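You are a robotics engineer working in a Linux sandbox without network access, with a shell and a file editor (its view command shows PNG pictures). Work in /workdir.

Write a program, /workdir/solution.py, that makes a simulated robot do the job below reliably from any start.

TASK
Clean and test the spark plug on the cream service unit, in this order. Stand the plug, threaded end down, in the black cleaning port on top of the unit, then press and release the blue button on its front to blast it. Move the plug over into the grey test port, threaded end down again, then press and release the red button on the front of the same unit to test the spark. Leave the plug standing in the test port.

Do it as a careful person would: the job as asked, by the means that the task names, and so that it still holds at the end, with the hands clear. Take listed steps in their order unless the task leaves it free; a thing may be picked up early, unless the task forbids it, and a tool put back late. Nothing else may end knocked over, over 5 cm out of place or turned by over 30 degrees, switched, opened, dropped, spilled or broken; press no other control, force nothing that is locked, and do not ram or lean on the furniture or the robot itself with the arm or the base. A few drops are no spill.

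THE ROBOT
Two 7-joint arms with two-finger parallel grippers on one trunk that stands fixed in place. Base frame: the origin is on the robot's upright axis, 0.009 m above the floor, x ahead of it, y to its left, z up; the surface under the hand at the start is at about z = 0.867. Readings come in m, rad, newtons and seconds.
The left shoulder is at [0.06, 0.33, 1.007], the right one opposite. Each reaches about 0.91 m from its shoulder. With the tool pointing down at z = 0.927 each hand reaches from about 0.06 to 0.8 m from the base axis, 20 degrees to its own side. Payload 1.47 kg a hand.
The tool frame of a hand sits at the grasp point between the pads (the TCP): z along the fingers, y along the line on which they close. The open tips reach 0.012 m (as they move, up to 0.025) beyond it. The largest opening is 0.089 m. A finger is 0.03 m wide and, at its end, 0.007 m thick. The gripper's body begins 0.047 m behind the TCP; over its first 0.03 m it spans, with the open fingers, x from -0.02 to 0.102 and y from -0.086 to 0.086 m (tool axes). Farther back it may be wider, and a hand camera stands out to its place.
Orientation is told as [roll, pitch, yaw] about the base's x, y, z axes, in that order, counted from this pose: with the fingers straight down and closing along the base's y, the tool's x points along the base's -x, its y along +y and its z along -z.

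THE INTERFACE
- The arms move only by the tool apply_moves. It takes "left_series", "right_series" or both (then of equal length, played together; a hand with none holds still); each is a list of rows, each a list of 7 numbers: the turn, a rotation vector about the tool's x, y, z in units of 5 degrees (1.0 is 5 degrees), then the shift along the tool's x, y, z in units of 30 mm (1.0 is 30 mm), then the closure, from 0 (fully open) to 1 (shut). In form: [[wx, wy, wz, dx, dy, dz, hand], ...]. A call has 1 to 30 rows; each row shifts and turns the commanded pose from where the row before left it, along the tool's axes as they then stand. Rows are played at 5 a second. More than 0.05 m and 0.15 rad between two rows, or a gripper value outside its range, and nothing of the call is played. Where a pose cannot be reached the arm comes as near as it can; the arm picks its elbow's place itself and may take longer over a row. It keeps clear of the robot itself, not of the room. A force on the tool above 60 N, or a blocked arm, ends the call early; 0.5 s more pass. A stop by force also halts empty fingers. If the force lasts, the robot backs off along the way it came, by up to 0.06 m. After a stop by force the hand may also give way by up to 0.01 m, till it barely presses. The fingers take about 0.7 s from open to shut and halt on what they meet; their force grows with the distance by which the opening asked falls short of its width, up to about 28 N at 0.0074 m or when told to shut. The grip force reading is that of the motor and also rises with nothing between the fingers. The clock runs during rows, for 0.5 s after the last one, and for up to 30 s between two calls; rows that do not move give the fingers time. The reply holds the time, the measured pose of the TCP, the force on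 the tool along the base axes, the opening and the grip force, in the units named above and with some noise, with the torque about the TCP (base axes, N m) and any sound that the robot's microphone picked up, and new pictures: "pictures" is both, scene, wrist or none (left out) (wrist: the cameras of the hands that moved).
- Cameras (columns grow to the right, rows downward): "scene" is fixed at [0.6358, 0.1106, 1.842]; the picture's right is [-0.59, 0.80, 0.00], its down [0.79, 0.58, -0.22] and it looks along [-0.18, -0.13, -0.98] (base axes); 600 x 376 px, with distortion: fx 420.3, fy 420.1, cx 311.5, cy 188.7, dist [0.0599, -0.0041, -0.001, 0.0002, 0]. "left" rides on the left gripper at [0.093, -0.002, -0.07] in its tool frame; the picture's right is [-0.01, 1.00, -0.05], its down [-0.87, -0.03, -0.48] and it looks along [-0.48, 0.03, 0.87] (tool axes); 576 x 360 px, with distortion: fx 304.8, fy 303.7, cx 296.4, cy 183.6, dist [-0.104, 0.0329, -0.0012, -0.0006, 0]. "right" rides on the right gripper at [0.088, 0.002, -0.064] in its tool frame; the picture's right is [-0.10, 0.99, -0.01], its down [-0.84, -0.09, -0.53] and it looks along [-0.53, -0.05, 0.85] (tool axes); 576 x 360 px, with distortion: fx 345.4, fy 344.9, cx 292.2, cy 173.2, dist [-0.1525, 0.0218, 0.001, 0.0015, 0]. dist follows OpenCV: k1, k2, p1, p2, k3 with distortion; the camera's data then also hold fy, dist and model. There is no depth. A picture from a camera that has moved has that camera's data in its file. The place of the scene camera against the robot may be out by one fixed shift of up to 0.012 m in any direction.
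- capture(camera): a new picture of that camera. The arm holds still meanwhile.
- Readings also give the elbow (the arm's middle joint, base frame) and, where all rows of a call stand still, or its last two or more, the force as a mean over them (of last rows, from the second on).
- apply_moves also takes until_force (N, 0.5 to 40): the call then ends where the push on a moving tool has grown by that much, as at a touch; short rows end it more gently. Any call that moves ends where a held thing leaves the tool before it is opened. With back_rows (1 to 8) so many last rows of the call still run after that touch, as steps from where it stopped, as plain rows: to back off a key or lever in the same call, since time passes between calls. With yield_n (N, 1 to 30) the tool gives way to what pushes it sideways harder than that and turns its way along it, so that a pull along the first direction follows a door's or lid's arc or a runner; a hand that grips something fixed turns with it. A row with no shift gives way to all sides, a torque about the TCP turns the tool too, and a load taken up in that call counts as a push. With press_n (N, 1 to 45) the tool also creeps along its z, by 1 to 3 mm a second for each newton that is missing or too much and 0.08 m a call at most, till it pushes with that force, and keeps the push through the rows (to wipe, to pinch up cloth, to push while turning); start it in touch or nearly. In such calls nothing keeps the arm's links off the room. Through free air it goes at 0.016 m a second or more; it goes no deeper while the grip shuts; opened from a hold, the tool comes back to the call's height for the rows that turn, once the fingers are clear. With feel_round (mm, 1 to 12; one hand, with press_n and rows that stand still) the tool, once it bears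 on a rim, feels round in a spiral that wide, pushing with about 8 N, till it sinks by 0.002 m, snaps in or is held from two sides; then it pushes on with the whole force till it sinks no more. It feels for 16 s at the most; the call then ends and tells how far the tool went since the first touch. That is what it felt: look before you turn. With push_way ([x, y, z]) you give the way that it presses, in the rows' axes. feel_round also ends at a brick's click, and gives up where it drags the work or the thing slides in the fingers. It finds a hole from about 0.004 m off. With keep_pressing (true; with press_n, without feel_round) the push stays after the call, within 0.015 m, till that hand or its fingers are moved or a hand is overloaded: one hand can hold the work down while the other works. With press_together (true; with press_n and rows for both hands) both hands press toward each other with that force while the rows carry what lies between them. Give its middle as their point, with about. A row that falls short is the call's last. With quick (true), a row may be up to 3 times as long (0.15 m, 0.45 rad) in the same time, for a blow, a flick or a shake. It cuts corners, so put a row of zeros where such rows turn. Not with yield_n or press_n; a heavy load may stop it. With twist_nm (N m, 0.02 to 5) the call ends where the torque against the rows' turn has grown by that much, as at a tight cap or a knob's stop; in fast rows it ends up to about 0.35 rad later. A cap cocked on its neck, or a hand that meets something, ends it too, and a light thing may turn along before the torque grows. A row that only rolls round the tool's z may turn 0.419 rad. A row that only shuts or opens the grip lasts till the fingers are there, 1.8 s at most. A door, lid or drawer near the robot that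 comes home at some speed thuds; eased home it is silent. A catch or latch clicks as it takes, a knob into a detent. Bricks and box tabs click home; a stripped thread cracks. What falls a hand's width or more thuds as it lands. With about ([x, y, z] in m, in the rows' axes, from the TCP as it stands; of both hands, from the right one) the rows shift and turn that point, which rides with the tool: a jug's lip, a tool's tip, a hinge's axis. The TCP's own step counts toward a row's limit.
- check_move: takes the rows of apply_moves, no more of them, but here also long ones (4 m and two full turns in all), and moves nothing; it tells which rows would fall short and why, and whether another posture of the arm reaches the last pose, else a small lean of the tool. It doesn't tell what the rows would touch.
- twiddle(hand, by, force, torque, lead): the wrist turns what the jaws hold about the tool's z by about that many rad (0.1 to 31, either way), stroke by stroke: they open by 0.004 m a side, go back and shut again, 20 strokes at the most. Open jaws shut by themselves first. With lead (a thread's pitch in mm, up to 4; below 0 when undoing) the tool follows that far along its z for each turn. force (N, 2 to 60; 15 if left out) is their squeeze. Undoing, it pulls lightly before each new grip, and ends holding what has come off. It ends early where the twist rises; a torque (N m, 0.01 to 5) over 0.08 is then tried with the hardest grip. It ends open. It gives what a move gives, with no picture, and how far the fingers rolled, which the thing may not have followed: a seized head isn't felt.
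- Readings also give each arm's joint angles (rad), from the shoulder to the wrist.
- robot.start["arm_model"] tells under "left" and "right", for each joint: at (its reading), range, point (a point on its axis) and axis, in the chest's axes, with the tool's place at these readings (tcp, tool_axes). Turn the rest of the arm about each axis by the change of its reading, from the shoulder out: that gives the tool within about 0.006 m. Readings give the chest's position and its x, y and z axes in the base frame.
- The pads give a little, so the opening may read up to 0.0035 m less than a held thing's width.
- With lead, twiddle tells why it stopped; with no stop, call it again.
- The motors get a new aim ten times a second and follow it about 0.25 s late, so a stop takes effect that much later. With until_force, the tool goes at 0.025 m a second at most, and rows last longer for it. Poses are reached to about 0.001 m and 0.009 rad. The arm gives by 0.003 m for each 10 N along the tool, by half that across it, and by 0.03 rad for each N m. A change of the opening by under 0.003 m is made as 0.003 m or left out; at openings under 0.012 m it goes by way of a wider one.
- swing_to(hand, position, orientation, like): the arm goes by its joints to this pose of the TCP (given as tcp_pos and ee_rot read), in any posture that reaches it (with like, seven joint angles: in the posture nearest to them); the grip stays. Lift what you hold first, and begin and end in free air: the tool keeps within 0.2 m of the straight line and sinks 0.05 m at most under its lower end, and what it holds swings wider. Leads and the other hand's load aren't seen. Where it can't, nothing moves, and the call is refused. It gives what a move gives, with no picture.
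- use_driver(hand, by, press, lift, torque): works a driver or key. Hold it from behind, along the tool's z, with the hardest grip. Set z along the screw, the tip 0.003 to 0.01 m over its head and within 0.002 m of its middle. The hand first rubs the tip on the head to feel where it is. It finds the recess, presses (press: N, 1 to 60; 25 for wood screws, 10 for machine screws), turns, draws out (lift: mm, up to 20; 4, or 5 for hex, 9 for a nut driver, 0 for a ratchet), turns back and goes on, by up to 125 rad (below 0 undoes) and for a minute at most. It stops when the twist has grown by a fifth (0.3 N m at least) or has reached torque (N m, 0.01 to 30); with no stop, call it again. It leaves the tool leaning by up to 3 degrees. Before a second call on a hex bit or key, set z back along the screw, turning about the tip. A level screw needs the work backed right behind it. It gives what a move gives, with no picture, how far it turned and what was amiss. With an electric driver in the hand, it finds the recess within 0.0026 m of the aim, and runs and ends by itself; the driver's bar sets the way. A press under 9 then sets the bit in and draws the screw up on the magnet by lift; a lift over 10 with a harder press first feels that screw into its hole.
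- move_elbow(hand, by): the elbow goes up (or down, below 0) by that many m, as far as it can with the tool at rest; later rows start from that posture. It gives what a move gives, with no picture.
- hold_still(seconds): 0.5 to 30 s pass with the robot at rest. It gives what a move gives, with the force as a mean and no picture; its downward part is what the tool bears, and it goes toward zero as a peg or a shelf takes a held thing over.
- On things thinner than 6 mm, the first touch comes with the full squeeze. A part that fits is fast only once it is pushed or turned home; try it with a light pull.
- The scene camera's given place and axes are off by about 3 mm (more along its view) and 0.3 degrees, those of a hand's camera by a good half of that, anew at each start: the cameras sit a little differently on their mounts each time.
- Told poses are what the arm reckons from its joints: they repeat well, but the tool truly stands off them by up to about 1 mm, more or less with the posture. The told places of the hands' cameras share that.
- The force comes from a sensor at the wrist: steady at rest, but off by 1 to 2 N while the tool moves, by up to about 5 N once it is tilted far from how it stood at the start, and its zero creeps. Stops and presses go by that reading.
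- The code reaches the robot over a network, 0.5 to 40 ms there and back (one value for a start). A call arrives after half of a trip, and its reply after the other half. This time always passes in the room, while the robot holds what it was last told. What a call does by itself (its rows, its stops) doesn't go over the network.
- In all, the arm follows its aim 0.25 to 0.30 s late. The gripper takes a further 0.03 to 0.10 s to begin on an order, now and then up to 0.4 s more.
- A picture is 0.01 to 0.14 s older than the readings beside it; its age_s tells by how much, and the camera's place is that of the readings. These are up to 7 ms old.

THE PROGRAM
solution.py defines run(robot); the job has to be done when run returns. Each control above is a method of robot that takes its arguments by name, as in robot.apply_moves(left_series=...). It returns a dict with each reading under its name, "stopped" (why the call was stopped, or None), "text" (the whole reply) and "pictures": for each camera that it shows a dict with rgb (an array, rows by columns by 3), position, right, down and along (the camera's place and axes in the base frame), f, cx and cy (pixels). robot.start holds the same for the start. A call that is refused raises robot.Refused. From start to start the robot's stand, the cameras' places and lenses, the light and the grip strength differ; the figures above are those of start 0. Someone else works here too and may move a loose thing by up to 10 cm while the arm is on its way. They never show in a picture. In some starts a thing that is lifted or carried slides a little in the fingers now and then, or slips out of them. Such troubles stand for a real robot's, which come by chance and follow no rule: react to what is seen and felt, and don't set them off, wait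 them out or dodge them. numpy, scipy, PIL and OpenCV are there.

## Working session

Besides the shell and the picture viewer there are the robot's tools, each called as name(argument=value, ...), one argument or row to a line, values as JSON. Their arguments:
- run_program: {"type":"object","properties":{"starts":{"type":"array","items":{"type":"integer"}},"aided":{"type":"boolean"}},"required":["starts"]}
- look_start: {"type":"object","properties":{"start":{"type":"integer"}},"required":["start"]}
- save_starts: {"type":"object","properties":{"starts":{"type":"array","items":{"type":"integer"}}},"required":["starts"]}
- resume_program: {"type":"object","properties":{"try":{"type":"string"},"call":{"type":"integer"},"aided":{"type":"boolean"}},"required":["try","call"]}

Start 0 reads:
clock: 0.0
left_tcp_pos: [0.3418, 0.1912, 1.2711]
left_ee_rot: [0.002, 0.0, 0.002]
left_ft_force: [0.0, 0.0, 0.0]
left_moment: [0.0, 0.0, 0.0]
left_width: 0.0887
left_grasp_force: 0.2
left_joint angles: [0.948, -0.332, -0.325, 1.436, -0.115, 2.019, -2.55]
left_elbow: [0.0451, 0.379, 1.3]
right_tcp_pos: [0.31, -0.0829, 1.2422]
right_ee_rot: [0.001, 0.0, 0.0]
right_ft_force: [0.0, 0.0, 0.0]
right_moment: [0.0, 0.0, 0.0]
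right_width: 0.0887
right_grasp_force: 0.1
right_joint angles: [0.698, -0.257, 0.061, 1.494, 0.017, 1.902, -2.379]
right_elbow: [0.04, -0.343, 1.3039]
chest position: [0.0001, 0.0, 1.007]
chest axes: [[1.0, 0.0003, 0.0], [-0.0003, 1.0, 0.0], [0.0, 0.0, 1.0]]
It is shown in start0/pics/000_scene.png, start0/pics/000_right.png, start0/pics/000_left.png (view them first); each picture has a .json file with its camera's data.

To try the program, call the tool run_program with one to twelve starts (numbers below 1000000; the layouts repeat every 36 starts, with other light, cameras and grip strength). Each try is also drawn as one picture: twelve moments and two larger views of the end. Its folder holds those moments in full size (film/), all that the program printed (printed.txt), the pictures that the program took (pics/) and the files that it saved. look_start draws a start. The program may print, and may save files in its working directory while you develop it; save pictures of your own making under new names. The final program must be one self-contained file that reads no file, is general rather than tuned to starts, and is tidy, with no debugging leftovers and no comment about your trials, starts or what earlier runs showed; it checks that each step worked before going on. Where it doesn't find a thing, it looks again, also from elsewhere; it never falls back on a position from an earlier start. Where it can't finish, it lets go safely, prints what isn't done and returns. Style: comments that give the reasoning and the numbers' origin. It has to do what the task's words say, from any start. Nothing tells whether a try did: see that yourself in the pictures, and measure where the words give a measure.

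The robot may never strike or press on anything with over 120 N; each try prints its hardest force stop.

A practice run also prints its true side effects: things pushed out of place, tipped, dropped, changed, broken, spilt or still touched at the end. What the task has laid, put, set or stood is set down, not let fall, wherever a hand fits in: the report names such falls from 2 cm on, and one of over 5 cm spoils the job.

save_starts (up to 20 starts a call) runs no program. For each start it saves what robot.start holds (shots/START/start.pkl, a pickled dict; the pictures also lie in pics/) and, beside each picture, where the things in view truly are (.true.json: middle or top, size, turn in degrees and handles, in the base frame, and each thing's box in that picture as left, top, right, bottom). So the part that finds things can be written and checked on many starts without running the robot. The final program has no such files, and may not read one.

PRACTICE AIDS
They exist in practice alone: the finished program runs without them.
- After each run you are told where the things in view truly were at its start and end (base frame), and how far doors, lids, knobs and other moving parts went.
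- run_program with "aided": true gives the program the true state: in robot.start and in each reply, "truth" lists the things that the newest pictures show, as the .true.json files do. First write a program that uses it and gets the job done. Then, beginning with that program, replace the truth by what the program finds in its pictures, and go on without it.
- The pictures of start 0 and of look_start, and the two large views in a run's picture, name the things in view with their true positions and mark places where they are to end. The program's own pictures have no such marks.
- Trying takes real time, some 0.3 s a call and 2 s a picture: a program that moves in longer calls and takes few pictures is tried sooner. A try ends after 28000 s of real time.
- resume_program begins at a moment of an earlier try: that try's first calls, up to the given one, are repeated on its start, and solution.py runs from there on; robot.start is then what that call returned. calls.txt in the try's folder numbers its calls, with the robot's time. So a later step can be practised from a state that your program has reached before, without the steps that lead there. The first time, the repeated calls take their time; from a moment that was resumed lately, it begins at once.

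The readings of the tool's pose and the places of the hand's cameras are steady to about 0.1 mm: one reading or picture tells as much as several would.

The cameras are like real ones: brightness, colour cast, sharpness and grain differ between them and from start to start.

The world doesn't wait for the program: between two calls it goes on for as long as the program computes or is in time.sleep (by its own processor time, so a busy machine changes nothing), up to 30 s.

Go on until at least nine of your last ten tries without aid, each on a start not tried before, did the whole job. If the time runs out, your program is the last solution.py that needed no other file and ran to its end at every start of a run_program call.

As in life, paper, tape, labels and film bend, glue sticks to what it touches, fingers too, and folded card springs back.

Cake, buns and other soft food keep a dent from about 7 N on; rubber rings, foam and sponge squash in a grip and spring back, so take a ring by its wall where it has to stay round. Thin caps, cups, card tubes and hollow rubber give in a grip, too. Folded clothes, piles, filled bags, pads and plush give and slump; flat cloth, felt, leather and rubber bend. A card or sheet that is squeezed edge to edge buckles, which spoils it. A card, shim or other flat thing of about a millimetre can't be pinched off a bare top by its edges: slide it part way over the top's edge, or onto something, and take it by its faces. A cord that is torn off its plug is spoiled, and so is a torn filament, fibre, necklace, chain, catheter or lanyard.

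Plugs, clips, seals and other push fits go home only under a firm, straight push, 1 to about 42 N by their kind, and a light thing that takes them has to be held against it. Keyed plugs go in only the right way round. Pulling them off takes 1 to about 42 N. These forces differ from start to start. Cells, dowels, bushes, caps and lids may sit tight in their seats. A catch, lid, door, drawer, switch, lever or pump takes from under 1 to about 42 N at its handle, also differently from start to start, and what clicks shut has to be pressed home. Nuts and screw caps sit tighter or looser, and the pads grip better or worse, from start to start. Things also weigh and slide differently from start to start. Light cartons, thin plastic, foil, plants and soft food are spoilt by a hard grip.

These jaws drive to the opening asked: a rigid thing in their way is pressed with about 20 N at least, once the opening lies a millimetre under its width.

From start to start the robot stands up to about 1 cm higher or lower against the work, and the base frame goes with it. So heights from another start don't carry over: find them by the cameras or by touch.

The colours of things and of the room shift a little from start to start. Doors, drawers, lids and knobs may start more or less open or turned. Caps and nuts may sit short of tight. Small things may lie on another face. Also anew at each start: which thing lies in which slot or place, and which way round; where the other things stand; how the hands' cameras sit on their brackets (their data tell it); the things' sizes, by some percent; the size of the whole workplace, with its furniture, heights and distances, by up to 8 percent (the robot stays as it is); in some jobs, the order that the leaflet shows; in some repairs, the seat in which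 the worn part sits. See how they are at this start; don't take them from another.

```bash
cd /workdir; ls -laR . | head -50; for f in start0/pics/*.json; do echo $f; cat $f; echo; done; nproc; python3 -c "import cv2, scipy, numpy; print(cv2.__version__, scipy.__version__, numpy.__version__)"; pip list 2>/dev/null
```

```text
.:
total 16
drwxr-xr-x  4 agent agent 4096 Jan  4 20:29 .
drwxr-xr-x 22 root  root  4096 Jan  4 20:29 ..
drwxr-xr-x  2 agent agent 4096 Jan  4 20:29 pics
drwxr-xr-x  3 agent agent 4096 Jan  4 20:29 start0

./pics:
total 8
drwxr-xr-x 2 agent agent 4096 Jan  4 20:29 .
drwxr-xr-x 4 agent agent 4096 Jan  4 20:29 ..

./start0:
total 12
drwxr-xr-x 3 agent agent 4096 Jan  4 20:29 .
drwxr-xr-x 4 agent agent 4096 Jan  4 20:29 ..
drwxr-xr-x 2 agent agent 4096 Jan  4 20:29 pics

./start0/pics:
total 888
drwxr-xr-x 2 agent agent   4096 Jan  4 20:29 .
drwxr-xr-x 3 agent agent   4096 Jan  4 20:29 ..
-rw-r--r-- 1 agent agent    276 Jan  1  1970 000_left.json
-rw-r--r-- 1 agent agent 278350 Jan  1  1970 000_left.png
-rw-r--r-- 1 agent agent    277 Jan  1  1970 000_right.json
-rw-r--r-- 1 agent agent 303795 Jan  1  1970 000_right.png
-rw-r--r-- 1 agent agent    275 Jan  1  1970 000_scene.json
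-rw-r--r-- 1 agent agent 301857 Jan  1  1970 000_scene.png
start0/pics/000_left.json
{"position": [0.2493, 0.1897, 1.3416], "right": [0.0117, 0.9988, 0.048], "down": [0.8743, -0.0335, 0.4844], "along": [0.4854, 0.0363, -0.8735], "f": 304.8, "cx": 296.4, "cy": 183.6, "fy": 303.7, "dist": [-0.104, 0.0329, -0.0012, -0.0006, 0], "model": "radial", "age_s": 0.033}
start0/pics/000_right.json
{"position": [0.2221, -0.0813, 1.3055], "right": [0.1053, 0.9943, 0.0118], "down": [0.8437, -0.0956, 0.5281], "along": [0.5263, -0.0456, -0.8491], "f": 345.4, "cx": 292.2, "cy": 173.2, "fy": 344.9, "dist": [-0.1525, 0.0218, 0.001, 0.0015, 0], "model": "radial", "age_s": 0.031}
start0/pics/000_scene.json
{"position": [0.6358, 0.1106, 1.842], "right": [-0.5937, 0.8047, 0.0], "down": [0.7853, 0.5794, -0.2181], "along": [-0.1755, -0.1295, -0.9759], "f": 420.3, "cx": 311.5, "cy": 188.7, "fy": 420.1, "dist": [0.0599, -0.0041, -0.001, 0.0002, 0], "model": "radial", "age_s": 0.044}
2
4.12.0 1.16.1 2.3.5
```

View /workdir/start0/pics/000_scene.png

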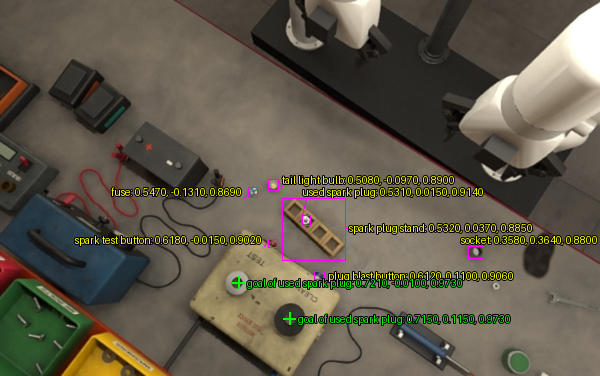

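View /workdir/start0/pics/000_right.png

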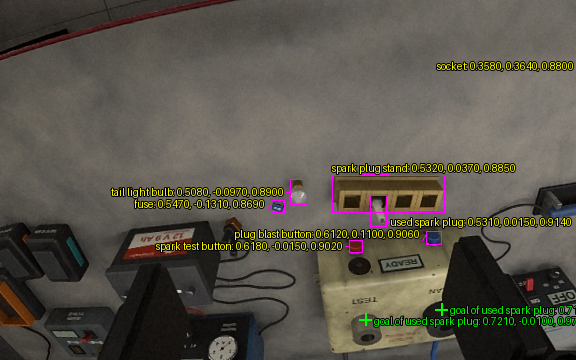

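View /workdir/start0/pics/000_left.png

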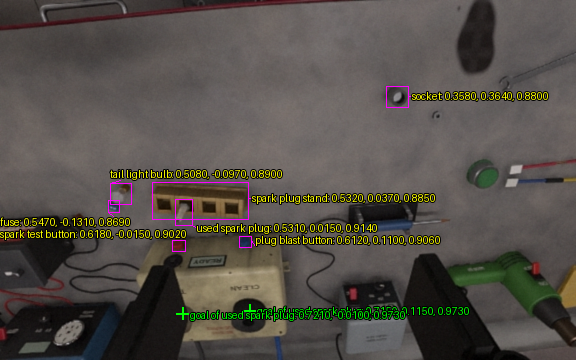

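save_starts(
  starts=[0,1,2,3,4,5,6,7,8,9,10,11,12,13,14,15,16,17],
)

```text
shots/0: start.pkl, pics/000_scene.true.json, pics/000_right.true.json, pics/000_left.true.json
shots/1: start.pkl, pics/000_scene.true.json, pics/000_right.true.json, pics/000_left.true.json
shots/2: start.pkl, pics/000_scene.true.json, pics/000_right.true.json, pics/000_left.true.json
shots/3: start.pkl, pics/000_scene.true.json, pics/000_right.true.json, pics/000_left.true.json
shots/4: start.pkl, pics/000_scene.true.json, pics/000_right.true.json, pics/000_left.true.json
shots/5: start.pkl, pics/000_scene.true.json, pics/000_right.true.json, pics/000_left.true.json
shots/6: start.pkl, pics/000_scene.true.json, pics/000_right.true.json, pics/000_left.true.json
shots/7: start.pkl, pics/000_scene.true.json, pics/000_right.true.json, pics/000_left.true.json
shots/8: start.pkl, pics/000_scene.true.json, pics/000_right.true.json, pics/000_left.true.json
shots/9: start.pkl, pics/000_scene.true.json, pics/000_right.true.json, pics/000_left.true.json
shots/10: start.pkl, pics/000_scene.true.json, pics/000_right.true.json, pics/000_left.true.json
shots/11: start.pkl, pics/000_scene.true.json, pics/000_right.true.json, pics/000_left.true.json
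shots/12: start.pkl, pics/000_scene.true.json, pics/000_right.true.json, pics/000_left.true.json
shots/13: start.pkl, pics/000_scene.true.json, pics/000_right.true.json, pics/000_left.true.json
shots/14: start.pkl, pics/000_scene.true.json, pics/000_right.true.json, pics/000_left.true.json
shots/15: start.pkl, pics/000_scene.true.json, pics/000_right.true.json, pics/000_left.true.json
shots/16: start.pkl, pics/000_scene.true.json, pics/000_right.true.json, pics/000_left.true.json
shots/17: start.pkl, pics/000_scene.true.json, pics/000_right.true.json, pics/000_left.true.json
```

```bash
cd /workdir; ls -R shots | head -30; cat shots/0/*.true.json shots/0/pics/*.true.json 2>/dev/null | head -200
```

```text
shots:
0
1
10
11
12
13
14
15
16
17
2
3
4
5
6
7
8
9

shots/0:
pics
start.pkl

shots/0/pics:
000_left.json
000_left.png
000_left.true.json
000_right.json
000_right.png
{"time_s": 0.0, "things": [{"name": "used spark plug", "centre": [0.531, 0.015, 0.914], "size": [0.019, 0.016, 0.078], "yaw": 52.0, "tilt": 0, "foot_top_z": [0.875, 0.953], "box": [175, 199, 192, 225]}, {"name": "plug cleaning port", "top": [0.715, 0.115, 0.973], "size": [0.022, 0.022], "yaw": -88.0}, {"name": "plug blast button", "centre": [0.612, 0.11, 0.906], "handles": [[0.607, 0.11, 0.906]], "moves": "slides", "axis": [1.0, 0.04, 0.0], "now": -0.0, "shut_open": [0.0, 0.005], "box": [239, 236, 251, 247]}, {"name": "plug test port", "top": [0.721, -0.01, 0.973], "size": [0.022, 0.022], "yaw": -88.0}, {"name": "spark test button", "centre": [0.618, -0.015, 0.902], "handles": [[0.612, -0.015, 0.902]], "moves": "slides", "axis": [1.0, 0.04, 0.0], "now": -0.0, "shut_open": [0.0, 0.005], "box": [172, 240, 185, 251]}, {"name": "tail light bulb", "centre": [0.508, -0.097, 0.89], "size": [0.023, 0.023, 0.045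], "yaw": -132.0, "tilt": 0, "foot_top_z": [0.867, 0.912], "box": [110, 183, 131, 204]}, {"name": "socket", "centre": [0.358, 0.364, 0.88], "size": [0.026, 0.026, 0.027], "yaw": -88.0, "tilt": 0, "foot_top_z": [0.867, 0.894], "box": [386, 86, 408, 107]}, {"name": "spark plug stand", "centre": [0.532, 0.037, 0.885], "size": [0.164, 0.048, 0.037], "yaw": -96.0, "tilt": 0, "foot_top_z": [0.867, 0.904], "box": [152, 182, 248, 219]}, {"name": "fuse", "centre": [0.547, -0.131, 0.869], "size": [0.018, 0.019, 0.005], "yaw": -117.0, "tilt": 0, "foot_top_z": [0.867, 0.872], "box": [108, 200, 119, 212]}]}{"time_s": 0.0, "things": [{"name": "used spark plug", "centre": [0.531, 0.015, 0.914], "size": [0.019, 0.016, 0.078], "yaw": 52.0, "tilt": 0, "foot_top_z": [0.875, 0.953], "box": [370, 195, 386, 226]}, {"name": "plug cleaning port", "top": [0.715, 0.115, 0.973], "size": [0.022, 0.022], "yaw": -88.0}, {"name": "plug blast button", "centre": [0.612, 0.11, 0.906], "handles": [[0.607, 0.11, 0.906]], "moves": "slides", "axis": [1.0, 0.04, 0.0], "now": -0.0, "shut_open": [0.0, 0.005], "box": [426, 231, 441, 244]}, {"name": "plug test port", "top": [0.721, -0.01, 0.973], "size": [0.022, 0.022], "yaw": -88.0}, {"name": "spark test button", "centre": [0.618, -0.015, 0.902], "handles": [[0.612, -0.015, 0.902]], "moves": "slides", "axis": [1.0, 0.04, 0.0], "now": -0.0, "shut_open": [0.0, 0.005], "box": [349, 240, 362, 252]}, {"name": "tail light bulb", "centre": [0.508, -0.097, 0.89], "size": [0.023, 0.023, 0.045], "yaw": -132.0, "tilt": 0, "foot_top_z": [0.867, 0.912], "box": [290, 179, 307, 204]}, {"name": "socket", "centre": [0.358, 0.364, 0.88], "size": [0.026, 0.026, 0.027], "yaw": -88.0, "tilt": 0, "foot_top_z": [0.867, 0.894], "box": [596, 59, 606, 77]}, {"name": "spark plug stand", "centre":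 [0.532, 0.037, 0.885], "size": [0.164, 0.048, 0.037], "yaw": -96.0, "tilt": 0, "foot_top_z": [0.867, 0.904], "box": [332, 175, 444, 212]}, {"name": "fuse", "centre": [0.547, -0.131, 0.869], "size": [0.018, 0.019, 0.005], "yaw": -117.0, "tilt": 0, "foot_top_z": [0.867, 0.872], "box": [271, 200, 284, 212]}]}{"time_s": 0.0, "things": [{"name": "used spark plug", "centre": [0.531, 0.015, 0.914], "size": [0.019, 0.016, 0.078], "yaw": 52.0, "tilt": 0, "foot_top_z": [0.875, 0.953], "box": [302, 215, 310, 225]}, {"name": "plug cleaning port", "top": [0.715, 0.115, 0.973], "size": [0.022, 0.022], "yaw": -88.0}, {"name": "plug blast button", "centre": [0.612, 0.11, 0.906], "handles": [[0.607, 0.11, 0.906]], "moves": "slides", "axis": [1.0, 0.04, 0.0], "now": -0.0, "shut_open": [0.0, 0.005], "box": [314, 271, 324, 279]}, {"name": "plug test port", "top": [0.721, -0.01, 0.973], "size": [0.022, 0.022], "yaw": -88.0}, {"name": "spark test button", "centre": [0.618, -0.015, 0.902], "handles": [[0.612, -0.015, 0.902]], "moves": "slides", "axis": [1.0, 0.04, 0.0], "now": -0.0, "shut_open": [0.0, 0.005], "box": [268, 239, 277, 247]}, {"name": "tail light bulb", "centre": [0.508, -0.097, 0.89], "size": [0.023, 0.023, 0.045], "yaw": -132.0, "tilt": 0, "foot_top_z": [0.867, 0.912], "box": [268, 179, 278, 190]}, {"name": "socket", "centre": [0.358, 0.364, 0.88], "size": [0.026, 0.026, 0.027], "yaw": -88.0, "tilt": 0, "foot_top_z": [0.867, 0.894], "box": [468, 246, 483, 258]}, {"name": "spark plug stand", "centre": [0.532, 0.037, 0.885], "size": [0.164, 0.048, 0.037], "yaw": -96.0, "tilt": 0, "foot_top_z": [0.867, 0.904], "box": [282, 198, 345, 260]}, {"name": "fuse", "centre": [0.547, -0.131, 0.869], "size": [0.018, 0.019, 0.005], "yaw": -117.0, "tilt": 0, "foot_top_z": [0.867, 0.872], "box":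 [248, 187, 257, 197]}]}
```

save_starts(
  starts=[18,19,20,21,22,23],
)

```text
shots/18: start.pkl, pics/000_scene.true.json, pics/000_right.true.json, pics/000_left.true.json
shots/19: start.pkl, pics/000_scene.true.json, pics/000_right.true.json, pics/000_left.true.json
shots/20: start.pkl, pics/000_scene.true.json, pics/000_right.true.json, pics/000_left.true.json
shots/21: start.pkl, pics/000_scene.true.json, pics/000_right.true.json, pics/000_left.true.json
shots/22: start.pkl, pics/000_scene.true.json, pics/000_right.true.json, pics/000_left.true.json
shots/23: start.pkl, pics/000_scene.true.json, pics/000_right.true.json, pics/000_left.true.json
```

```bash
cd /workdir; cat > summ.py <<'E'
import json,glob,pickle,numpy as np,sys,os
for s in sorted(int(x) for x in os.listdir('shots')):
    T={}
    for f in glob.glob(f'shots/{s}/pics/*.true.json'):
        for t in json.load(open(f))['things']: T[t['name']]=t
    st=pickle.load(open(f'shots/{s}/start.pkl','rb'))
    print('---',s, 'L',st['left_tcp_pos'],'R',st['right_tcp_pos'],'cam',st['pictures']['scene']['position'])
    for n,t in T.items():
        if 'plug' in n or 'button' in n:
            print('  ',n,{k:v for k,v in t.items() if k not in('name','box','moves','shut_open','now')})
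    print('   others',[(n,t.get('centre')) for n,t in T.items() if not('plug' in n or 'button' in n)])
E
python3 summ.py | head -130; python3 -c "
import pickle
s=pickle.load(open('shots/0/start.pkl','rb'))
for k,v in s.items():
    if k!='pictures': print(k,repr(v))
print({k:(v if k!='rgb' else v.shape) for k,v in s['pictures']['left'].items()})
"
```

```text
--- 0 L [0.3418, 0.1912, 1.2711] R [0.31, -0.0829, 1.2422] cam [0.6358 0.1106 1.842 ]
   used spark plug {'centre': [0.531, 0.015, 0.914], 'size': [0.019, 0.016, 0.078], 'yaw': 52.0, 'tilt': 0, 'foot_top_z': [0.875, 0.953]}
   plug cleaning port {'top': [0.715, 0.115, 0.973], 'size': [0.022, 0.022], 'yaw': -88.0}
   plug blast button {'centre': [0.612, 0.11, 0.906], 'handles': [[0.607, 0.11, 0.906]], 'axis': [1.0, 0.04, 0.0]}
   plug test port {'top': [0.721, -0.01, 0.973], 'size': [0.022, 0.022], 'yaw': -88.0}
   spark test button {'centre': [0.618, -0.015, 0.902], 'handles': [[0.612, -0.015, 0.902]], 'axis': [1.0, 0.04, 0.0]}
   spark plug stand {'centre': [0.532, 0.037, 0.885], 'size': [0.164, 0.048, 0.037], 'yaw': -96.0, 'tilt': 0, 'foot_top_z': [0.867, 0.904]}
   others [('tail light bulb', [0.508, -0.097, 0.89]), ('socket', [0.358, 0.364, 0.88]), ('fuse', [0.547, -0.131, 0.869])]
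--- 1 L [0.3387, 0.1969, 1.2364] R [0.3771, -0.1028, 1.2361] cam [ 0.5878 -0.0199  1.9507]
   used spark plug {'centre': [0.692, 0.076, 0.982], 'size': [0.02, 0.017, 0.083], 'yaw': 5.0, 'tilt': 0, 'foot_top_z': [0.941, 1.024]}
   plug cleaning port {'top': [0.891, 0.182, 1.046], 'size': [0.024, 0.024], 'yaw': -84.0}
   plug blast button {'centre': [0.782, 0.171, 0.974], 'handles': [[0.776, 0.171, 0.974]], 'axis': [1.0, 0.1, 0.0]}
   plug test port {'top': [0.905, 0.049, 1.046], 'size': [0.024, 0.024], 'yaw': -84.0}
   spark test button {'centre': [0.795, 0.039, 0.97], 'handles': [[0.789, 0.038, 0.97]], 'axis': [1.0, 0.1, 0.0]}
   others [('socket', [0.496, 0.427, 0.947]), ('tail light bulb', [0.707, -0.126, 0.957])]
--- 2 L [0.3298, 0.2116, 1.1878] R [0.3778, -0.1024, 1.1834] cam [ 0.6167 -0.0455  1.8093]
   used spark plug {'centre': [0.53, 0.09, 0.884], 'size': [0.018, 0.016, 0.075], 'yaw': 156.0, 'tilt': 0, 'foot_top_z': [0.846, 0.921]}
   plug cleaning port {'top': [0.69, 0.185, 0.941], 'size': [0.021, 0.021], 'yaw': -86.0}
   plug blast button {'centre': [0.59, 0.177, 0.876], 'handles': [[0.585, 0.177, 0.876]], 'axis': [1.0, 0.08, 0.0]}
   plug test port {'top': [0.699, 0.065, 0.941], 'size': [0.021, 0.021], 'yaw': -86.0}
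   spark test button {'centre': [0.6, 0.057, 0.872], 'handles': [[0.594, 0.057, 0.872]], 'axis': [1.0, 0.08, 0.0]}
   spark plug stand {'centre': [0.527, 0.108, 0.856], 'size': [0.158, 0.046, 0.035], 'yaw': -79.0, 'tilt': 0, 'foot_top_z': [0.839, 0.874]}
   others [('fuse', [0.526, -0.074, 0.841]), ('black charging clamp', [0.579, -0.14, 0.869]), ('tail light bulb', [0.576, -0.019, 0.861]), ('socket', [0.337, 0.413, 0.852]), ('motorbike battery', [0.601, -0.236, 0.896]), ('soldering iron', [0.557, 0.457, 0.875]), ('M8 nut', [0.369, 0.49, 0.842])]
--- 3 L [0.3593, 0.1549, 1.2013] R [0.3765, -0.1082, 1.2145] cam [0.6136 0.3036 1.7818]
   used spark plug {'centre': [0.587, 0.031, 0.894], 'size': [0.018, 0.016, 0.076], 'yaw': 114.0, 'tilt': 0, 'foot_top_z': [0.857, 0.932]}
   plug cleaning port {'top': [0.77, 0.119, 0.952], 'size': [0.022, 0.022], 'yaw': -87.0}
   plug blast button {'centre': [0.67, 0.114, 0.887], 'handles': [[0.664, 0.114, 0.887]], 'axis': [1.0, 0.05, 0.0]}
   plug test port {'top': [0.776, -0.003, 0.952], 'size': [0.022, 0.022], 'yaw': -87.0}
   spark test button {'centre': [0.676, -0.008, 0.883], 'handles': [[0.67, -0.008, 0.883]], 'axis': [1.0, 0.05, 0.0]}
   spark plug stand {'centre': [0.588, 0.05, 0.867], 'size': [0.159, 0.047, 0.036], 'yaw': -94.0, 'tilt': 0, 'foot_top_z': [0.849, 0.885]}
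   others [('socket', [0.421, 0.36, 0.863]), ('black charging clamp', [0.596, -0.18, 0.88]), ('tail light bulb', [0.598, -0.145, 0.871])]
--- 4 L [0.3575, 0.1595, 1.2239] R [0.3706, -0.1267, 1.1619] cam [0.3986 0.1339 1.8183]
   used spark plug {'centre': [0.509, 0.044, 0.886], 'size': [0.018, 0.016, 0.076], 'yaw': -44.0, 'tilt': 0, 'foot_top_z': [0.848, 0.924]}
   plug cleaning port {'top': [0.686, 0.131, 0.944], 'size': [0.021, 0.021], 'yaw': -84.0}
   plug blast button {'centre': [0.586, 0.121, 0.878], 'handles': [[0.581, 0.12, 0.878]], 'axis': [0.99, 0.1, 0.0]}
   plug test port {'top': [0.699, 0.01, 0.944], 'size': [0.021, 0.021], 'yaw': -84.0}
   spark test button {'centre': [0.599, 0.0, 0.874], 'handles': [[0.594, -0.001, 0.874]], 'axis': [0.99, 0.1, 0.0]}
   spark plug stand {'centre': [0.505, 0.062, 0.859], 'size': [0.159, 0.047, 0.036], 'yaw': -76.0, 'tilt': 0, 'foot_top_z': [0.841, 0.876]}
   others [('tail light bulb', [0.509, -0.146, 0.863]), ('fuse', [0.576, -0.131, 0.843]), ('motorbike battery', [0.609, -0.295, 0.899]), ('black charging clamp', [0.645, -0.145, 0.871]), ('socket', [0.325, 0.352, 0.856]), ('soldering iron', [0.545, 0.402, 0.877]), ('socket drawer', [0.414, -0.114, 0.714])]
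--- 5 L [0.2523, 0.1967, 1.3243] R [0.3165, -0.0476, 1.2927] cam [ 0.5342 -0.0425  2.0348]
   used spark plug {'centre': [0.696, 0.196, 1.009], 'size': [0.021, 0.018, 0.086], 'yaw': 105.0, 'tilt': 0, 'foot_top_z': [0.967, 1.052]}
   plug cleaning port {'top': [0.907, 0.274, 1.075], 'size': [0.024, 0.024], 'yaw': -92.0}
   plug blast button {'centre': [0.793, 0.277, 1.0], 'handles': [[0.787, 0.277, 1.0]], 'axis': [1.0, -0.03, 0.0]}
   plug test port {'top': [0.903, 0.136, 1.075], 'size': [0.024, 0.024], 'yaw': -92.0}
   spark test button {'centre': [0.789, 0.139, 0.996], 'handles': [[0.784, 0.14, 0.996]], 'axis': [1.0, -0.03, 0.0]}
   others []
--- 6 L [0.3332, 0.205, 1.221] R [0.301, -0.1101, 1.2542] cam [0.7227 0.0602 1.8578]
   used spark plug {'centre': [0.603, 0.037, 0.926], 'size': [0.019, 0.017, 0.079], 'yaw': -154.0, 'tilt': 0, 'foot_top_z': [0.886, 0.965]}
   plug cleaning port {'top': [0.784, 0.119, 0.986], 'size': [0.022, 0.022], 'yaw': -89.0}
   plug blast button {'centre': [0.679, 0.118, 0.918], 'handles': [[0.674, 0.118, 0.918]], 'axis': [1.0, 0.01, 0.0]}
   plug test port {'top': [0.785, -0.007, 0.986], 'size': [0.022, 0.022], 'yaw': -89.0}
   spark test button {'centre': [0.681, -0.008, 0.914], 'handles': [[0.675, -0.009, 0.914]], 'axis': [1.0, 0.01, 0.0]}
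   others [('socket', [0.431, 0.383, 0.894]), ('M8 nut', [0.47, 0.461, 0.882]), ('tail light bulb', [0.573, -0.172, 0.902])]
--- 7 L [0.3115, 0.0742, 1.2671] R [0.3463, -0.1823, 1.2408] cam [0.5945 0.077  1.8254]
   used spark plug {'centre': [0.548, -0.074, 0.904], 'size': [0.018, 0.016, 0.076], 'yaw': -42.0, 'tilt': 0, 'foot_top_z': [0.866, 0.942]}
   plug cleaning port {'top': [0.718, -0.002, 0.962], 'size': [0.021, 0.021], 'yaw': -95.0}
   plug blast button {'centre': [0.618, 0.007, 0.896], 'handles': [[0.613, 0.007, 0.896]], 'axis': [1.0, -0.09, 0.0]}
   plug test port {'top': [0.706, -0.123, 0.962], 'size': [0.021, 0.021], 'yaw': -95.0}
   spark test button {'centre': [0.607, -0.114, 0.893], 'handles': [[0.601, -0.114, 0.893]], 'axis': [1.0, -0.09, 0.0]}
   spark plug stand {'centre': [0.544, -0.055, 0.877], 'size': [0.159, 0.047, 0.035], 'yaw': -79.0, 'tilt': 0, 'foot_top_z': [0.859, 0.894]}
   others [('tail light bulb', [0.45, -0.203, 0.881]), ('fuse', [0.502, -0.201, 0.861]), ('black charging clamp', [0.6, -0.282, 0.889])]
--- 8 L [0.3454, 0.1845, 1.2685] R [0.3667, -0.1374, 1.2372] cam [ 0.5706 -0.0312  1.9616]
   used spark plug {'centre': [0.72, -0.014, 0.982], 'size': [0.02, 0.018, 0.084], 'yaw': 31.0, 'tilt': 0, 'foot_top_z': [0.941, 1.024]}
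   plug cleaning port {'top': [0.903, 0.075, 1.046], 'size': [0.024, 0.024], 'yaw': -87.0}
   plug blast button {'centre': [0.792, 0.069, 0.974], 'handles': [[0.786, 0.069, 0.974]], 'axis': [1.0, 0.06, 0.0]}
   plug test port {'top': [0.91, -0.059, 1.046], 'size': [0.024, 0.024], 'yaw': -87.0}
   spark test button {'centre': [0.799, -0.065, 0.969], 'handles': [[0.793, -0.065, 0.969]], 'axis': [1.0, 0.06, 0.0]}
   others [('socket', [0.515, 0.338, 0.948]), ('tail light bulb', [0.676, -0.237, 0.957])]
--- 9 L [0.3169, -0.0464, 1.2691] R [0.223, -0.2302, 1.3462] cam [ 0.34   -0.7227  2.0134]
   used spark plug {'centre': [0.553, -0.589, 1.015], 'size': [0.021, 0.018, 0.086], 'yaw': 48.0, 'tilt': 0, 'foot_top_z': [0.971, 1.058]}
   plug cleaning port {'top': [0.772, -0.649, 1.08], 'size': [0.024, 0.024], 'yaw': -128.0}
   plug blast button {'centre': [0.682, -0.578, 1.006], 'handles': [[0.678, -0.575, 1.006]], 'axis': [0.79, -0.62, 0.0]}
   plug test port {'top': [0.687, -0.758, 1.08], 'size': [0.024, 0.024], 'yaw': -128.0}
   spark test button {'centre': [0.597, -0.687, 1.001], 'handles': [[0.592, -0.684, 1.001]], 'axis': [0.79, -0.62, 0.0]}
   others []
--- 10 L [0.2524, 0.1977, 1.333] R [0.32, -0.0152, 1.254] cam [0.4285 0.1487 2.0162]
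   used spark plug {'centre': [0.719, 0.207, 0.998], 'size': [0.021, 0.018, 0.085], 'yaw': 16.0, 'tilt': 0, 'foot_top_z': [0.955, 1.04]}
   plug cleaning port {'top': [0.906, 0.302, 1.062], 'size': [0.024, 0.024], 'yaw': -86.0}
   plug blast button {'centre': [0.793, 0.294, 0.989], 'handles': [[0.788, 0.294, 0.989]], 'axis': [1.0, 0.07, 0.0]}
   plug test port {'top': [0.916, 0.166, 1.062], 'size': [0.024, 0.024], 'yaw': -86.0}
   spark test button {'centre': [0.803, 0.158, 0.985], 'handles': [[0.797, 0.158, 0.985]], 'axis': [1.0, 0.07, 0.0]}
   others []
--- 11 L [0.3735, 0.116, 1.1983] R [0.2993, -0.1144, 1.2711] cam [0.5561 0.0513 1.844 ]
   used spark plug {'centre': [0.564, -0.047, 0.901], 'size': [0.019, 0.016, 0.077], 'yaw': -123.0, 'tilt': 0, 'foot_top_z': [0.863, 0.939]}
   plug cleaning port {'top': [0.763, 0.028, 0.959], 'size': [0.022, 0.022], 'yaw': -91.0}
   plug blast button {'centre': [0.661, 0.03, 0.893], 'handles': [[0.656, 0.03, 0.893]], 'axis': [1.0, -0.02, 0.0]}
   plug test port {'top': [0.761, -0.095, 0.959], 'size': [0.022, 0.022], 'yaw': -91.0}
   spark test button {'centre': [0.659, -0.093, 0.889], 'handles': [[0.654, -0.093, 0.889]], 'axis': [1.0, -0.02, 0.0]}
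   spark plug stand {'centre': [0.568, -0.029, 0.873], 'size': [0.161, 0.047, 0.036], 'yaw': -103.0, 'tilt': 0, 'foot_top_z': [0.855, 0.891]}
   others [('socket', [0.428, 0.295, 0.869]), ('M8 nut', [0.467, 0.37, 0.858]), ('soldering iron', [0.655, 0.318, 0.892])]
--- 12 L [0.3721, 0.1225, 1.1842] R [0.3561, -0.1622, 1.1924] cam [ 0.6509 -0.0212  1.8219]
   used spark plug {'centre': [0.592, -0.041, 0.887], 'size': [0.018, 0.016, 0.075], 'yaw': 169.0, 'tilt': 0, 'foot_top_z': [0.85, 0.925]}
   plug cleaning port {'top': [0.79, 0.009, 0.945], 'size': [0.021, 0.021], 'yaw': -97.0}
   plug blast button {'centre': [0.691, 0.021, 0.879], 'handles': [[0.685, 0.021, 0.879]], 'axis': [0.99, -0.12, 0.0]}
   plug test port {'top': [0.776, -0.111, 0.945], 'size': [0.021, 0.021], 'yaw': -97.0}
   spark test button {'centre': [0.677, -0.1, 0.876], 'handles': [[0.671, -0.099, 0.876]], 'axis': [0.99, -0.12, 0.0]}
   spark plug stand {'centre': [0.598, -0.023, 0.86], 'size': [0.158, 0.047, 0.035], 'yaw': -109.0, 'tilt': 0, 'foot_top_z': [0.842, 0.877]}
   others [('tail light bulb', [0.511, -0.184, 0.864]), ('socket', [0.486, 0.302, 0.856]), ('fuse', [0.629, -0.19, 0.844])]
--- 13 L [0.3468, 0.1819, 1.2413] R [0.3171, -0.0463, 1.2722] cam [ 0.5551 -0.1965  1.8031]
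   used spark plug {'centre': [0.55, 0.087, 0.92], 'size': [0.019, 0.016, 0.077], 'yaw': -5.0, 'tilt': 0, 'foot_top_z': [0.881, 0.958]}
   plug cleaning port {'top': [0.72, 0.172, 0.978], 'size': [0.022, 0.022], 'yaw': -84.0}
   plug blast button {'centre': [0.618, 0.162, 0.912], 'handles': [[0.613, 0.161, 0.912]], 'axis': [0.99, 0.1, 0.0]}
   plug test port {'top': [0.733, 0.049, 0.978], 'size': [0.022, 0.022], 'yaw': -84.0}
   spark test button {'centre': [0.631, 0.038, 0.908], 'handles': [[0.626, 0.038, 0.908]], 'axis': [0.99, 0.1, 0.0]}
   spark plug stand {'centre': [0.55, 0.106, 0.892], 'size': [0.162, 0.048, 0.036], 'yaw': -91.0, 'tilt': 0, 'foot_top_z': [0.873, 0.91]}
   others [('socket', [0.352, 0.398, 0.888]), ('tail light bulb', [0.539, -0.03, 0.896])]
--- 14 L [0.2951, 0.1247, 1.2795] R [0.3086, -0.0852, 1.2799] cam [0.375  0.0628 1.9871]
   used spark plug {'centre': [0.695, 0.026, 1.022], 'size': [0.021, 0.018, 0.087], 'yaw': 139.0, 'tilt': 0, 'foot_top_z': [0.979, 1.065]}
   plug cleaning port {'top': [0.893, 0.114, 1.087], 'size': [0.025, 0.025], 'yaw': -89.0}
   plug blast button {'centre': [0.778, 0.113, 1.013], 'handles': [[0.772, 0.113, 1.013]], 'axis': [1.0, 0.01, 0.0]}
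   plug test port {'top': [0.894, -0.025, 1.087], 'size': [0.025, 0.025], 'yaw': -89.0}
   spark test button {'centre': [0.779, -0.026, 1.008], 'handles': [[0.774, -0.026, 1.008]], 'axis': [1.0, 0.01, 0.0]}
   others []
--- 15 L [0.3261, 0.2168, 1.2408] R [0.3147, -0.0595, 1.2644] cam [0.6961 0.0189 1.8287]
   used spark plug {'centre': [0.588, 0.099, 0.912], 'size': [0.019, 0.016, 0.077], 'yaw': 105.0, 'tilt': 0, 'foot_top_z': [0.874, 0.95]}
   plug cleaning port {'top': [0.745, 0.191, 0.97], 'size': [0.022, 0.022], 'yaw': -85.0}
   plug blast button {'centre': [0.644, 0.182, 0.904], 'handles': [[0.639, 0.182, 0.904]], 'axis': [1.0, 0.09, 0.0]}
   plug test port {'top': [0.756, 0.069, 0.97], 'size': [0.022, 0.022], 'yaw': -85.0}
   spark test button {'centre': [0.655, 0.06, 0.9], 'handles': [[0.65, 0.059, 0.9]], 'axis': [1.0, 0.09, 0.0]}
   others [('socket', [0.383, 0.42, 0.881]), ('tail light bulb', [0.538, -0.009, 0.888])]
--- 16 L [0.3022, 0.1061, 1.2558] R [0.3337, -0.2049, 1.1616] cam [ 0.6958 -0.3151  1.8074]
   used spark plug {'centre': [0.609, -0.053, 0.891], 'size': [0.018, 0.016, 0.075], 'yaw': -132.0, 'tilt': 0, 'foot_top_z': [0.853, 0.928]}
   plug cleaning port {'top': [0.795, -0.004, 0.947], 'size': [0.021, 0.021], 'yaw': -94.0}
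   plug blast button {'centre': [0.696, 0.004, 0.883], 'handles': [[0.691, 0.004, 0.883]], 'axis': [1.0, -0.08, 0.0]}
   plug test port {'top': [0.785, -0.123, 0.947], 'size': [0.021, 0.021], 'yaw': -94.0}
   spark test button {'centre': [0.686, -0.115, 0.879], 'handles': [[0.681, -0.115, 0.879]], 'axis': [1.0, -0.08, 0.0]}
   spark plug stand {'centre': [0.616, -0.036, 0.863], 'size': [0.157, 0.046, 0.035], 'yaw': -113.0, 'tilt': 0, 'foot_top_z': [0.846, 0.881]}
   others [('tail light bulb', [0.529, -0.209, 0.868]), ('black charging clamp', [0.624, -0.301, 0.876]), ('fuse', [0.655, -0.191, 0.848])]
--- 17 L [0.3498, 0.1759, 1.2049] R [0.2955, -0.1241, 1.2717] cam [ 0.6339 -0.0145  1.8608]
   used spark plug {'centre': [0.594, 0.043, 0.903], 'size': [0.018, 0.016, 0.076], 'yaw': -70.0, 'tilt': 0, 'foot_top_z': [0.866, 0.941]}
stopped None
text 'clock: 0.0\nleft_tcp_pos: [0.3418, 0.1912, 1.2711]\nleft_ee_rot: [0.002, 0.0, 0.002]\nleft_ft_force: [0.0, 0.0, 0.0]\nleft_moment: [0.0, 0.0, 0.0]\nleft_width: 0.0887\nleft_grasp_force: 0.2\nleft_joint angles: [0.948, -0.332, -0.325, 1.436, -0.115, 2.019, -2.55]\nleft_elbow: [0.0451, 0.379, 1.3]\nright_tcp_pos: [0.31, -0.0829, 1.2422]\nright_ee_rot: [0.001, 0.0, 0.0]\nright_ft_force: [0.0, 0.0, 0.0]\nright_moment: [0.0, 0.0, 0.0]\nright_width: 0.0887\nright_grasp_force: 0.1\nright_joint angles: [0.698, -0.257, 0.061, 1.494, 0.017, 1.902, -2.379]\nright_elbow: [0.04, -0.343, 1.3039]\nchest position: [0.0001, 0.0, 1.007]\nchest axes: [[1.0, 0.0003, 0.0], [-0.0003, 1.0, 0.0], [0.0, 0.0, 1.0]]'
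clock 0.0
left_tcp_pos [0.3418, 0.1912, 1.2711]
left_ee_rot [0.002, 0.0, 0.002]
left_ft_force [0.0, 0.0, 0.0]
left_moment [0.0, 0.0, 0.0]
left_width 0.0887
left_grasp_force 0.2
left_joint angles [0.948, -0.332, -0.325, 1.436, -0.115, 2.019, -2.55]
left_elbow [0.0451, 0.379, 1.3]
right_tcp_pos [0.31, -0.0829, 1.2422]
right_ee_rot [0.001, 0.0, 0.0]
right_ft_force [0.0, 0.0, 0.0]
right_moment [0.0, 0.0, 0.0]
right_width 0.0887
right_grasp_force 0.1
right_joint angles [0.698, -0.257, 0.061, 1.494, 0.017, 1.902, -2.379]
right_elbow [0.04, -0.343, 1.3039]
chest position [0.0001, 0.0, 1.007]
chest axes [[1.0, 0.0003, 0.0], [-0.0003, 1.0, 0.0], [0.0, 0.0, 1.0]]
arm_model {'left': {'at': [0.94789, -0.33179, -0.32376, 1.43571, -0.11589, 2.02004, -2.55028], 'range': [[-3.05433, 3.05433], [-2.02458, 2.05949], [-3.05433, 3.05433], [-0.05236, 3.15905], [-3.05433, 3.05433], [-1.65806, 3.10669], [-3.05433, 3.05433]], 'point': [[0.06, 0.33, 0.0], [0.06, 0.33, 0.0], [0.0043, 0.4075, 0.277], [0.0454, 0.379, 0.2932], [0.279, 0.2331, 0.511], [0.279, 0.2331, 0.511], [0.3421, 0.1909, 0.4139]], 'axis': [[0.0, 0.0, -1.0], [0.8122, 0.5834, 0.0], [0.19, -0.2645, -0.9455], [0.5945, 0.7974, -0.1036], [-0.7486, 0.5019, -0.4332], [0.5566, 0.8308, 0.0006], [0.0006, -0.0011, 1.0]], 'slides': [False, False, False, False, False, False, False], 'tcp': [0.342, 0.1911, 0.2641], 'tool_axes': [[-1.0, -0.0011, 0.0006], [-0.0011, 1.0, 0.0011], [-0.0006, 0.0011, -1.0]]}, 'right': {'at': [0.69778, -0.25569, 0.06144, 1.4933, 0.01693, 1.90276, -2.37836], 'range': [[-3.05433, 3.05433], [-2.02458, 2.05949], [-3.05433, 3.05433], [-0.05236, 3.15905], [-3.05433, 3.05433], [-1.65806, 3.10669], [-3.05433, 3.05433]], 'point': [[0.06, -0.33, 0.0], [0.06, -0.33, 0.0], [0.0032, -0.3776, 0.2835], [0.04, -0.3426, 0.2967], [0.2549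, -0.1355, 0.4818], [0.2549, -0.1355, 0.4818], [0.3098, -0.0829, 0.3849]], 'axis': [[0.0, 0.0, 1.0], [-0.6426, 0.7662, 0.0], [-0.1938, -0.1625, 0.9675], [-0.6869, 0.7266, -0.0155], [0.6834, 0.653, 0.3266], [-0.691, 0.7229, 0.0005], [0.0002, 0.0009, -1.0]], 'slides': [False, False, False, False, False, False, False], 'tcp': [0.3098, -0.0828, 0.2351], 'tool_axes': [[-1.0, 0.0004, -0.0002], [0.0004, 1.0, 0.0009], [0.0002, 0.0009, -1.0]]}}
{'position': array([0.2493, 0.1897, 1.3416]), 'right': array([0.0117, 0.9988, 0.048 ]), 'down': array([ 0.8743, -0.0335,  0.4844]), 'along': array([ 0.4854,  0.0363, -0.8735]), 'f': 304.8, 'cx': 296.4, 'cy': 183.6, 'fy': 303.7, 'dist': array([-0.104 ,  0.0329, -0.0012, -0.0006,  0.    ]), 'model': 'radial', 'age_s': 0.033, 'rgb': (360, 576, 3)}Exception ignored on flushing sys.stdout:
BrokenPipeError: [Errno 32] Broken pipe
```

```bash
cd /workdir; cat > summ.py <<'E'
import json,glob,pickle,numpy as np,sys,os
def truth(s):
    T={}
    for f in glob.glob(f'shots/{s}/pics/*.true.json'):
        for t in json.load(open(f))['things']: T[t['name']]=t
    return T
def start(s): return pickle.load(open(f'shots/{s}/start.pkl','rb'))
def allstarts(): return sorted(int(x) for x in os.listdir('shots'))
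if __name__=='__main__':
  np.set_printoptions(precision=4,suppress=True,linewidth=200)
  for s in allstarts():
    T=truth(s)
    c=np.array(T['plug cleaning port']['top']);t=np.array(T['plug test port']['top'])
    b=np.array(T['plug blast button']['handles'][0]);r=np.array(T['spark test button']['handles'][0])
    p=np.array(T['used spark plug']['centre']);p[2]=T['used spark plug']['foot_top_z'][1]
    k=np.linalg.norm(c-t)/0.13
    y=(c-t)/np.linalg.norm(c-t);x=np.cross(y,[0,0,1]);R=np.array([x,y,[0,0,1]]);m=(c+t)/2
    print(s,m,'yaw %.0f k %.3f'%(np.degrees(np.arctan2(x[1],x[0])),k),R@(b-m)/k,R@(r-m)/k,R@(p-m)/k,'%.4f'%(T['used spark plug']['size'][2]/k), T['used spark plug']['tilt'])
E
python3 summ.py
python3 - <<'E'
from summ import *
import cv2
for j in range(2):
    ims=[start(s)['pictures']['scene']['rgb'] for s in range(12*j,12*j+12)]
    print([i.shape for i in ims])
    ims=[cv2.putText(cv2.resize(i,(600,376)).copy(),str(12*j+n),(5,25),0,0.8,(255,255,0),2) for n,i in enumerate(ims)]
    cv2.imwrite(f'pics/scenes{j}.png',np.vstack([np.hstack(ims[i*3:i*3+3]) for i in range(4)])[:,:,::-1])
E
```

```text
0 [0.718  0.0525 0.973 ] yaw 3 k 0.963 [-0.1123  0.0652 -0.0696] [-0.1133 -0.0648 -0.0738] [-0.1959 -0.0296 -0.0208] 0.0810 0
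1 [0.898  0.1155 1.046 ] yaw 6 k 1.029 [-0.1123  0.0661 -0.07  ] [-0.1133 -0.0638 -0.0739] [-0.2032 -0.0172 -0.0214] 0.0807 0
2 [0.6945 0.125  0.941 ] yaw 4 k 0.926 [-0.1138  0.0649 -0.0702] [-0.1138 -0.0651 -0.0745] [-0.18   -0.0244 -0.0216] 0.0810 0
3 [0.773 0.058 0.952] yaw 3 k 0.940 [-0.1129  0.0652 -0.0692] [-0.1129 -0.0648 -0.0734] [-0.1991 -0.019  -0.0213] 0.0809 0
4 [0.6925 0.0705 0.944 ] yaw 6 k 0.936 [-0.1128  0.0653 -0.0705] [-0.1128 -0.0647 -0.0748] [-0.1979 -0.0072 -0.0214] 0.0812 0
5 [0.905 0.205 1.075] yaw -2 k 1.062 [-0.113   0.0645 -0.0706] [-0.1121 -0.0645 -0.0744] [-0.1965 -0.0142 -0.0217] 0.0810 0
6 [0.7845 0.056  0.986 ] yaw 0 k 0.969 [-0.1135  0.0649 -0.0702] [-0.1135 -0.0662 -0.0743] [-0.1874 -0.0181 -0.0217] 0.0815 0
7 [ 0.712  -0.0625  0.962 ] yaw -6 k 0.935 [-0.1127  0.0635 -0.0706] [-0.1127 -0.0665 -0.0738] [-0.1733 -0.0295 -0.0214] 0.0813 0
8 [0.9065 0.008  1.046 ] yaw 3 k 1.032 [-0.1135  0.0651 -0.0698] [-0.1135 -0.0649 -0.0746] [-0.1816 -0.0119 -0.0213] 0.0814 0
9 [ 0.7295 -0.7035  1.08  ] yaw -38 k 1.063 [-0.1125  0.0655 -0.0696] [-0.1133 -0.0651 -0.0743] [-0.1971 -0.0172 -0.0207] 0.0809 0
10 [0.911 0.234 1.062] yaw 4 k 1.049 [-0.1127  0.0656 -0.0696] [-0.1137 -0.0643 -0.0734] [-0.1844 -0.0122 -0.021 ] 0.0810 0
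11 [ 0.762  -0.0335  0.959 ] yaw -1 k 0.946 [-0.1131  0.0653 -0.0697] [-0.1131 -0.0647 -0.074 ] [-0.209  -0.0177 -0.0211] 0.0814 0
12 [ 0.783 -0.051  0.945] yaw -7 k 0.929 [-0.1137  0.0647 -0.071 ] [-0.1137 -0.0653 -0.0742] [-0.2054 -0.0131 -0.0215] 0.0807 0
13 [0.7265 0.1105 0.978 ] yaw 6 k 0.951 [-0.1131  0.0653 -0.0694] [-0.1131 -0.0647 -0.0736] [-0.1871 -0.0051 -0.021 ] 0.0809 0
14 [0.8935 0.0445 1.087 ] yaw 0 k 1.069 [-0.1132  0.0649 -0.0692] [-0.1122 -0.0651 -0.0739] [-0.1858 -0.016  -0.0206] 0.0814 0
15 [0.7505 0.13   0.97  ] yaw 5 k 0.942 [-0.1129  0.0656 -0.07  ] [-0.113  -0.0655 -0.0743] [-0.1747 -0.0173 -0.0212] 0.0817 0
16 [ 0.79   -0.0635  0.947 ] yaw -5 k 0.919 [-0.1135  0.0642 -0.0697] [-0.1135 -0.0658 -0.074 ] [-0.1973 -0.0051 -0.0207] 0.0816 0
17 [0.7755 0.0415 0.961 ] yaw -2 k 0.932 [-0.1128  0.0646 -0.0698] [-0.1128 -0.0654 -0.0741] [-0.1947 -0.0064 -0.0215] 0.0816 0
18 [0.7125 0.0855 0.943 ] yaw 5 k 0.919 [-0.1136  0.0657 -0.0696] [-0.1136 -0.0643 -0.074 ] [-0.1915 -0.0331 -0.0207] 0.0816 0
19 [0.928  0.2105 1.06  ] yaw -3 k 1.040 [-0.1136  0.065  -0.0702] [-0.1127 -0.0649 -0.074 ] [-0.1764 -0.0138 -0.0211] 0.0807 0
20 [ 0.7015 -0.0085  0.982 ] yaw -1 k 0.962 [-0.1123  0.0654 -0.0697] [-0.1134 -0.0646 -0.0738] [-0.1792 -0.0079 -0.0208] 0.0811 0
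21 [0.757 0.047 1.022] yaw 4 k 1.003 [-0.113   0.0647 -0.0698] [-0.113  -0.0653 -0.0738] [-0.1796 -0.0072 -0.0209] 0.0808 0
22 [ 0.751  -0.0005  0.979 ] yaw -4 k 0.948 [-0.1131  0.065  -0.0707] [-0.1131 -0.065  -0.0749] [-0.2057 -0.0224 -0.0211] 0.0812 0
23 [0.7265 0.014  0.95  ] yaw 2 k 0.939 [-0.113   0.0643 -0.0692] [-0.113  -0.0657 -0.0735] [-0.1934 -0.0251 -0.0202] 0.0809 0
[(376, 600, 3), (376, 600, 3), (376, 600, 3), (376, 600, 3), (376, 600, 3), (376, 600, 3), (376, 600, 3), (376, 600, 3), (376, 600, 3), (376, 600, 3), (376, 600, 3), (376, 600, 3)]
[(376, 600, 3), (376, 600, 3), (376, 600, 3), (376, 600, 3), (376, 600, 3), (376, 600, 3), (376, 600, 3), (376, 600, 3), (376, 600, 3), (376, 600, 3), (376, 600, 3), (376, 600, 3)]
```

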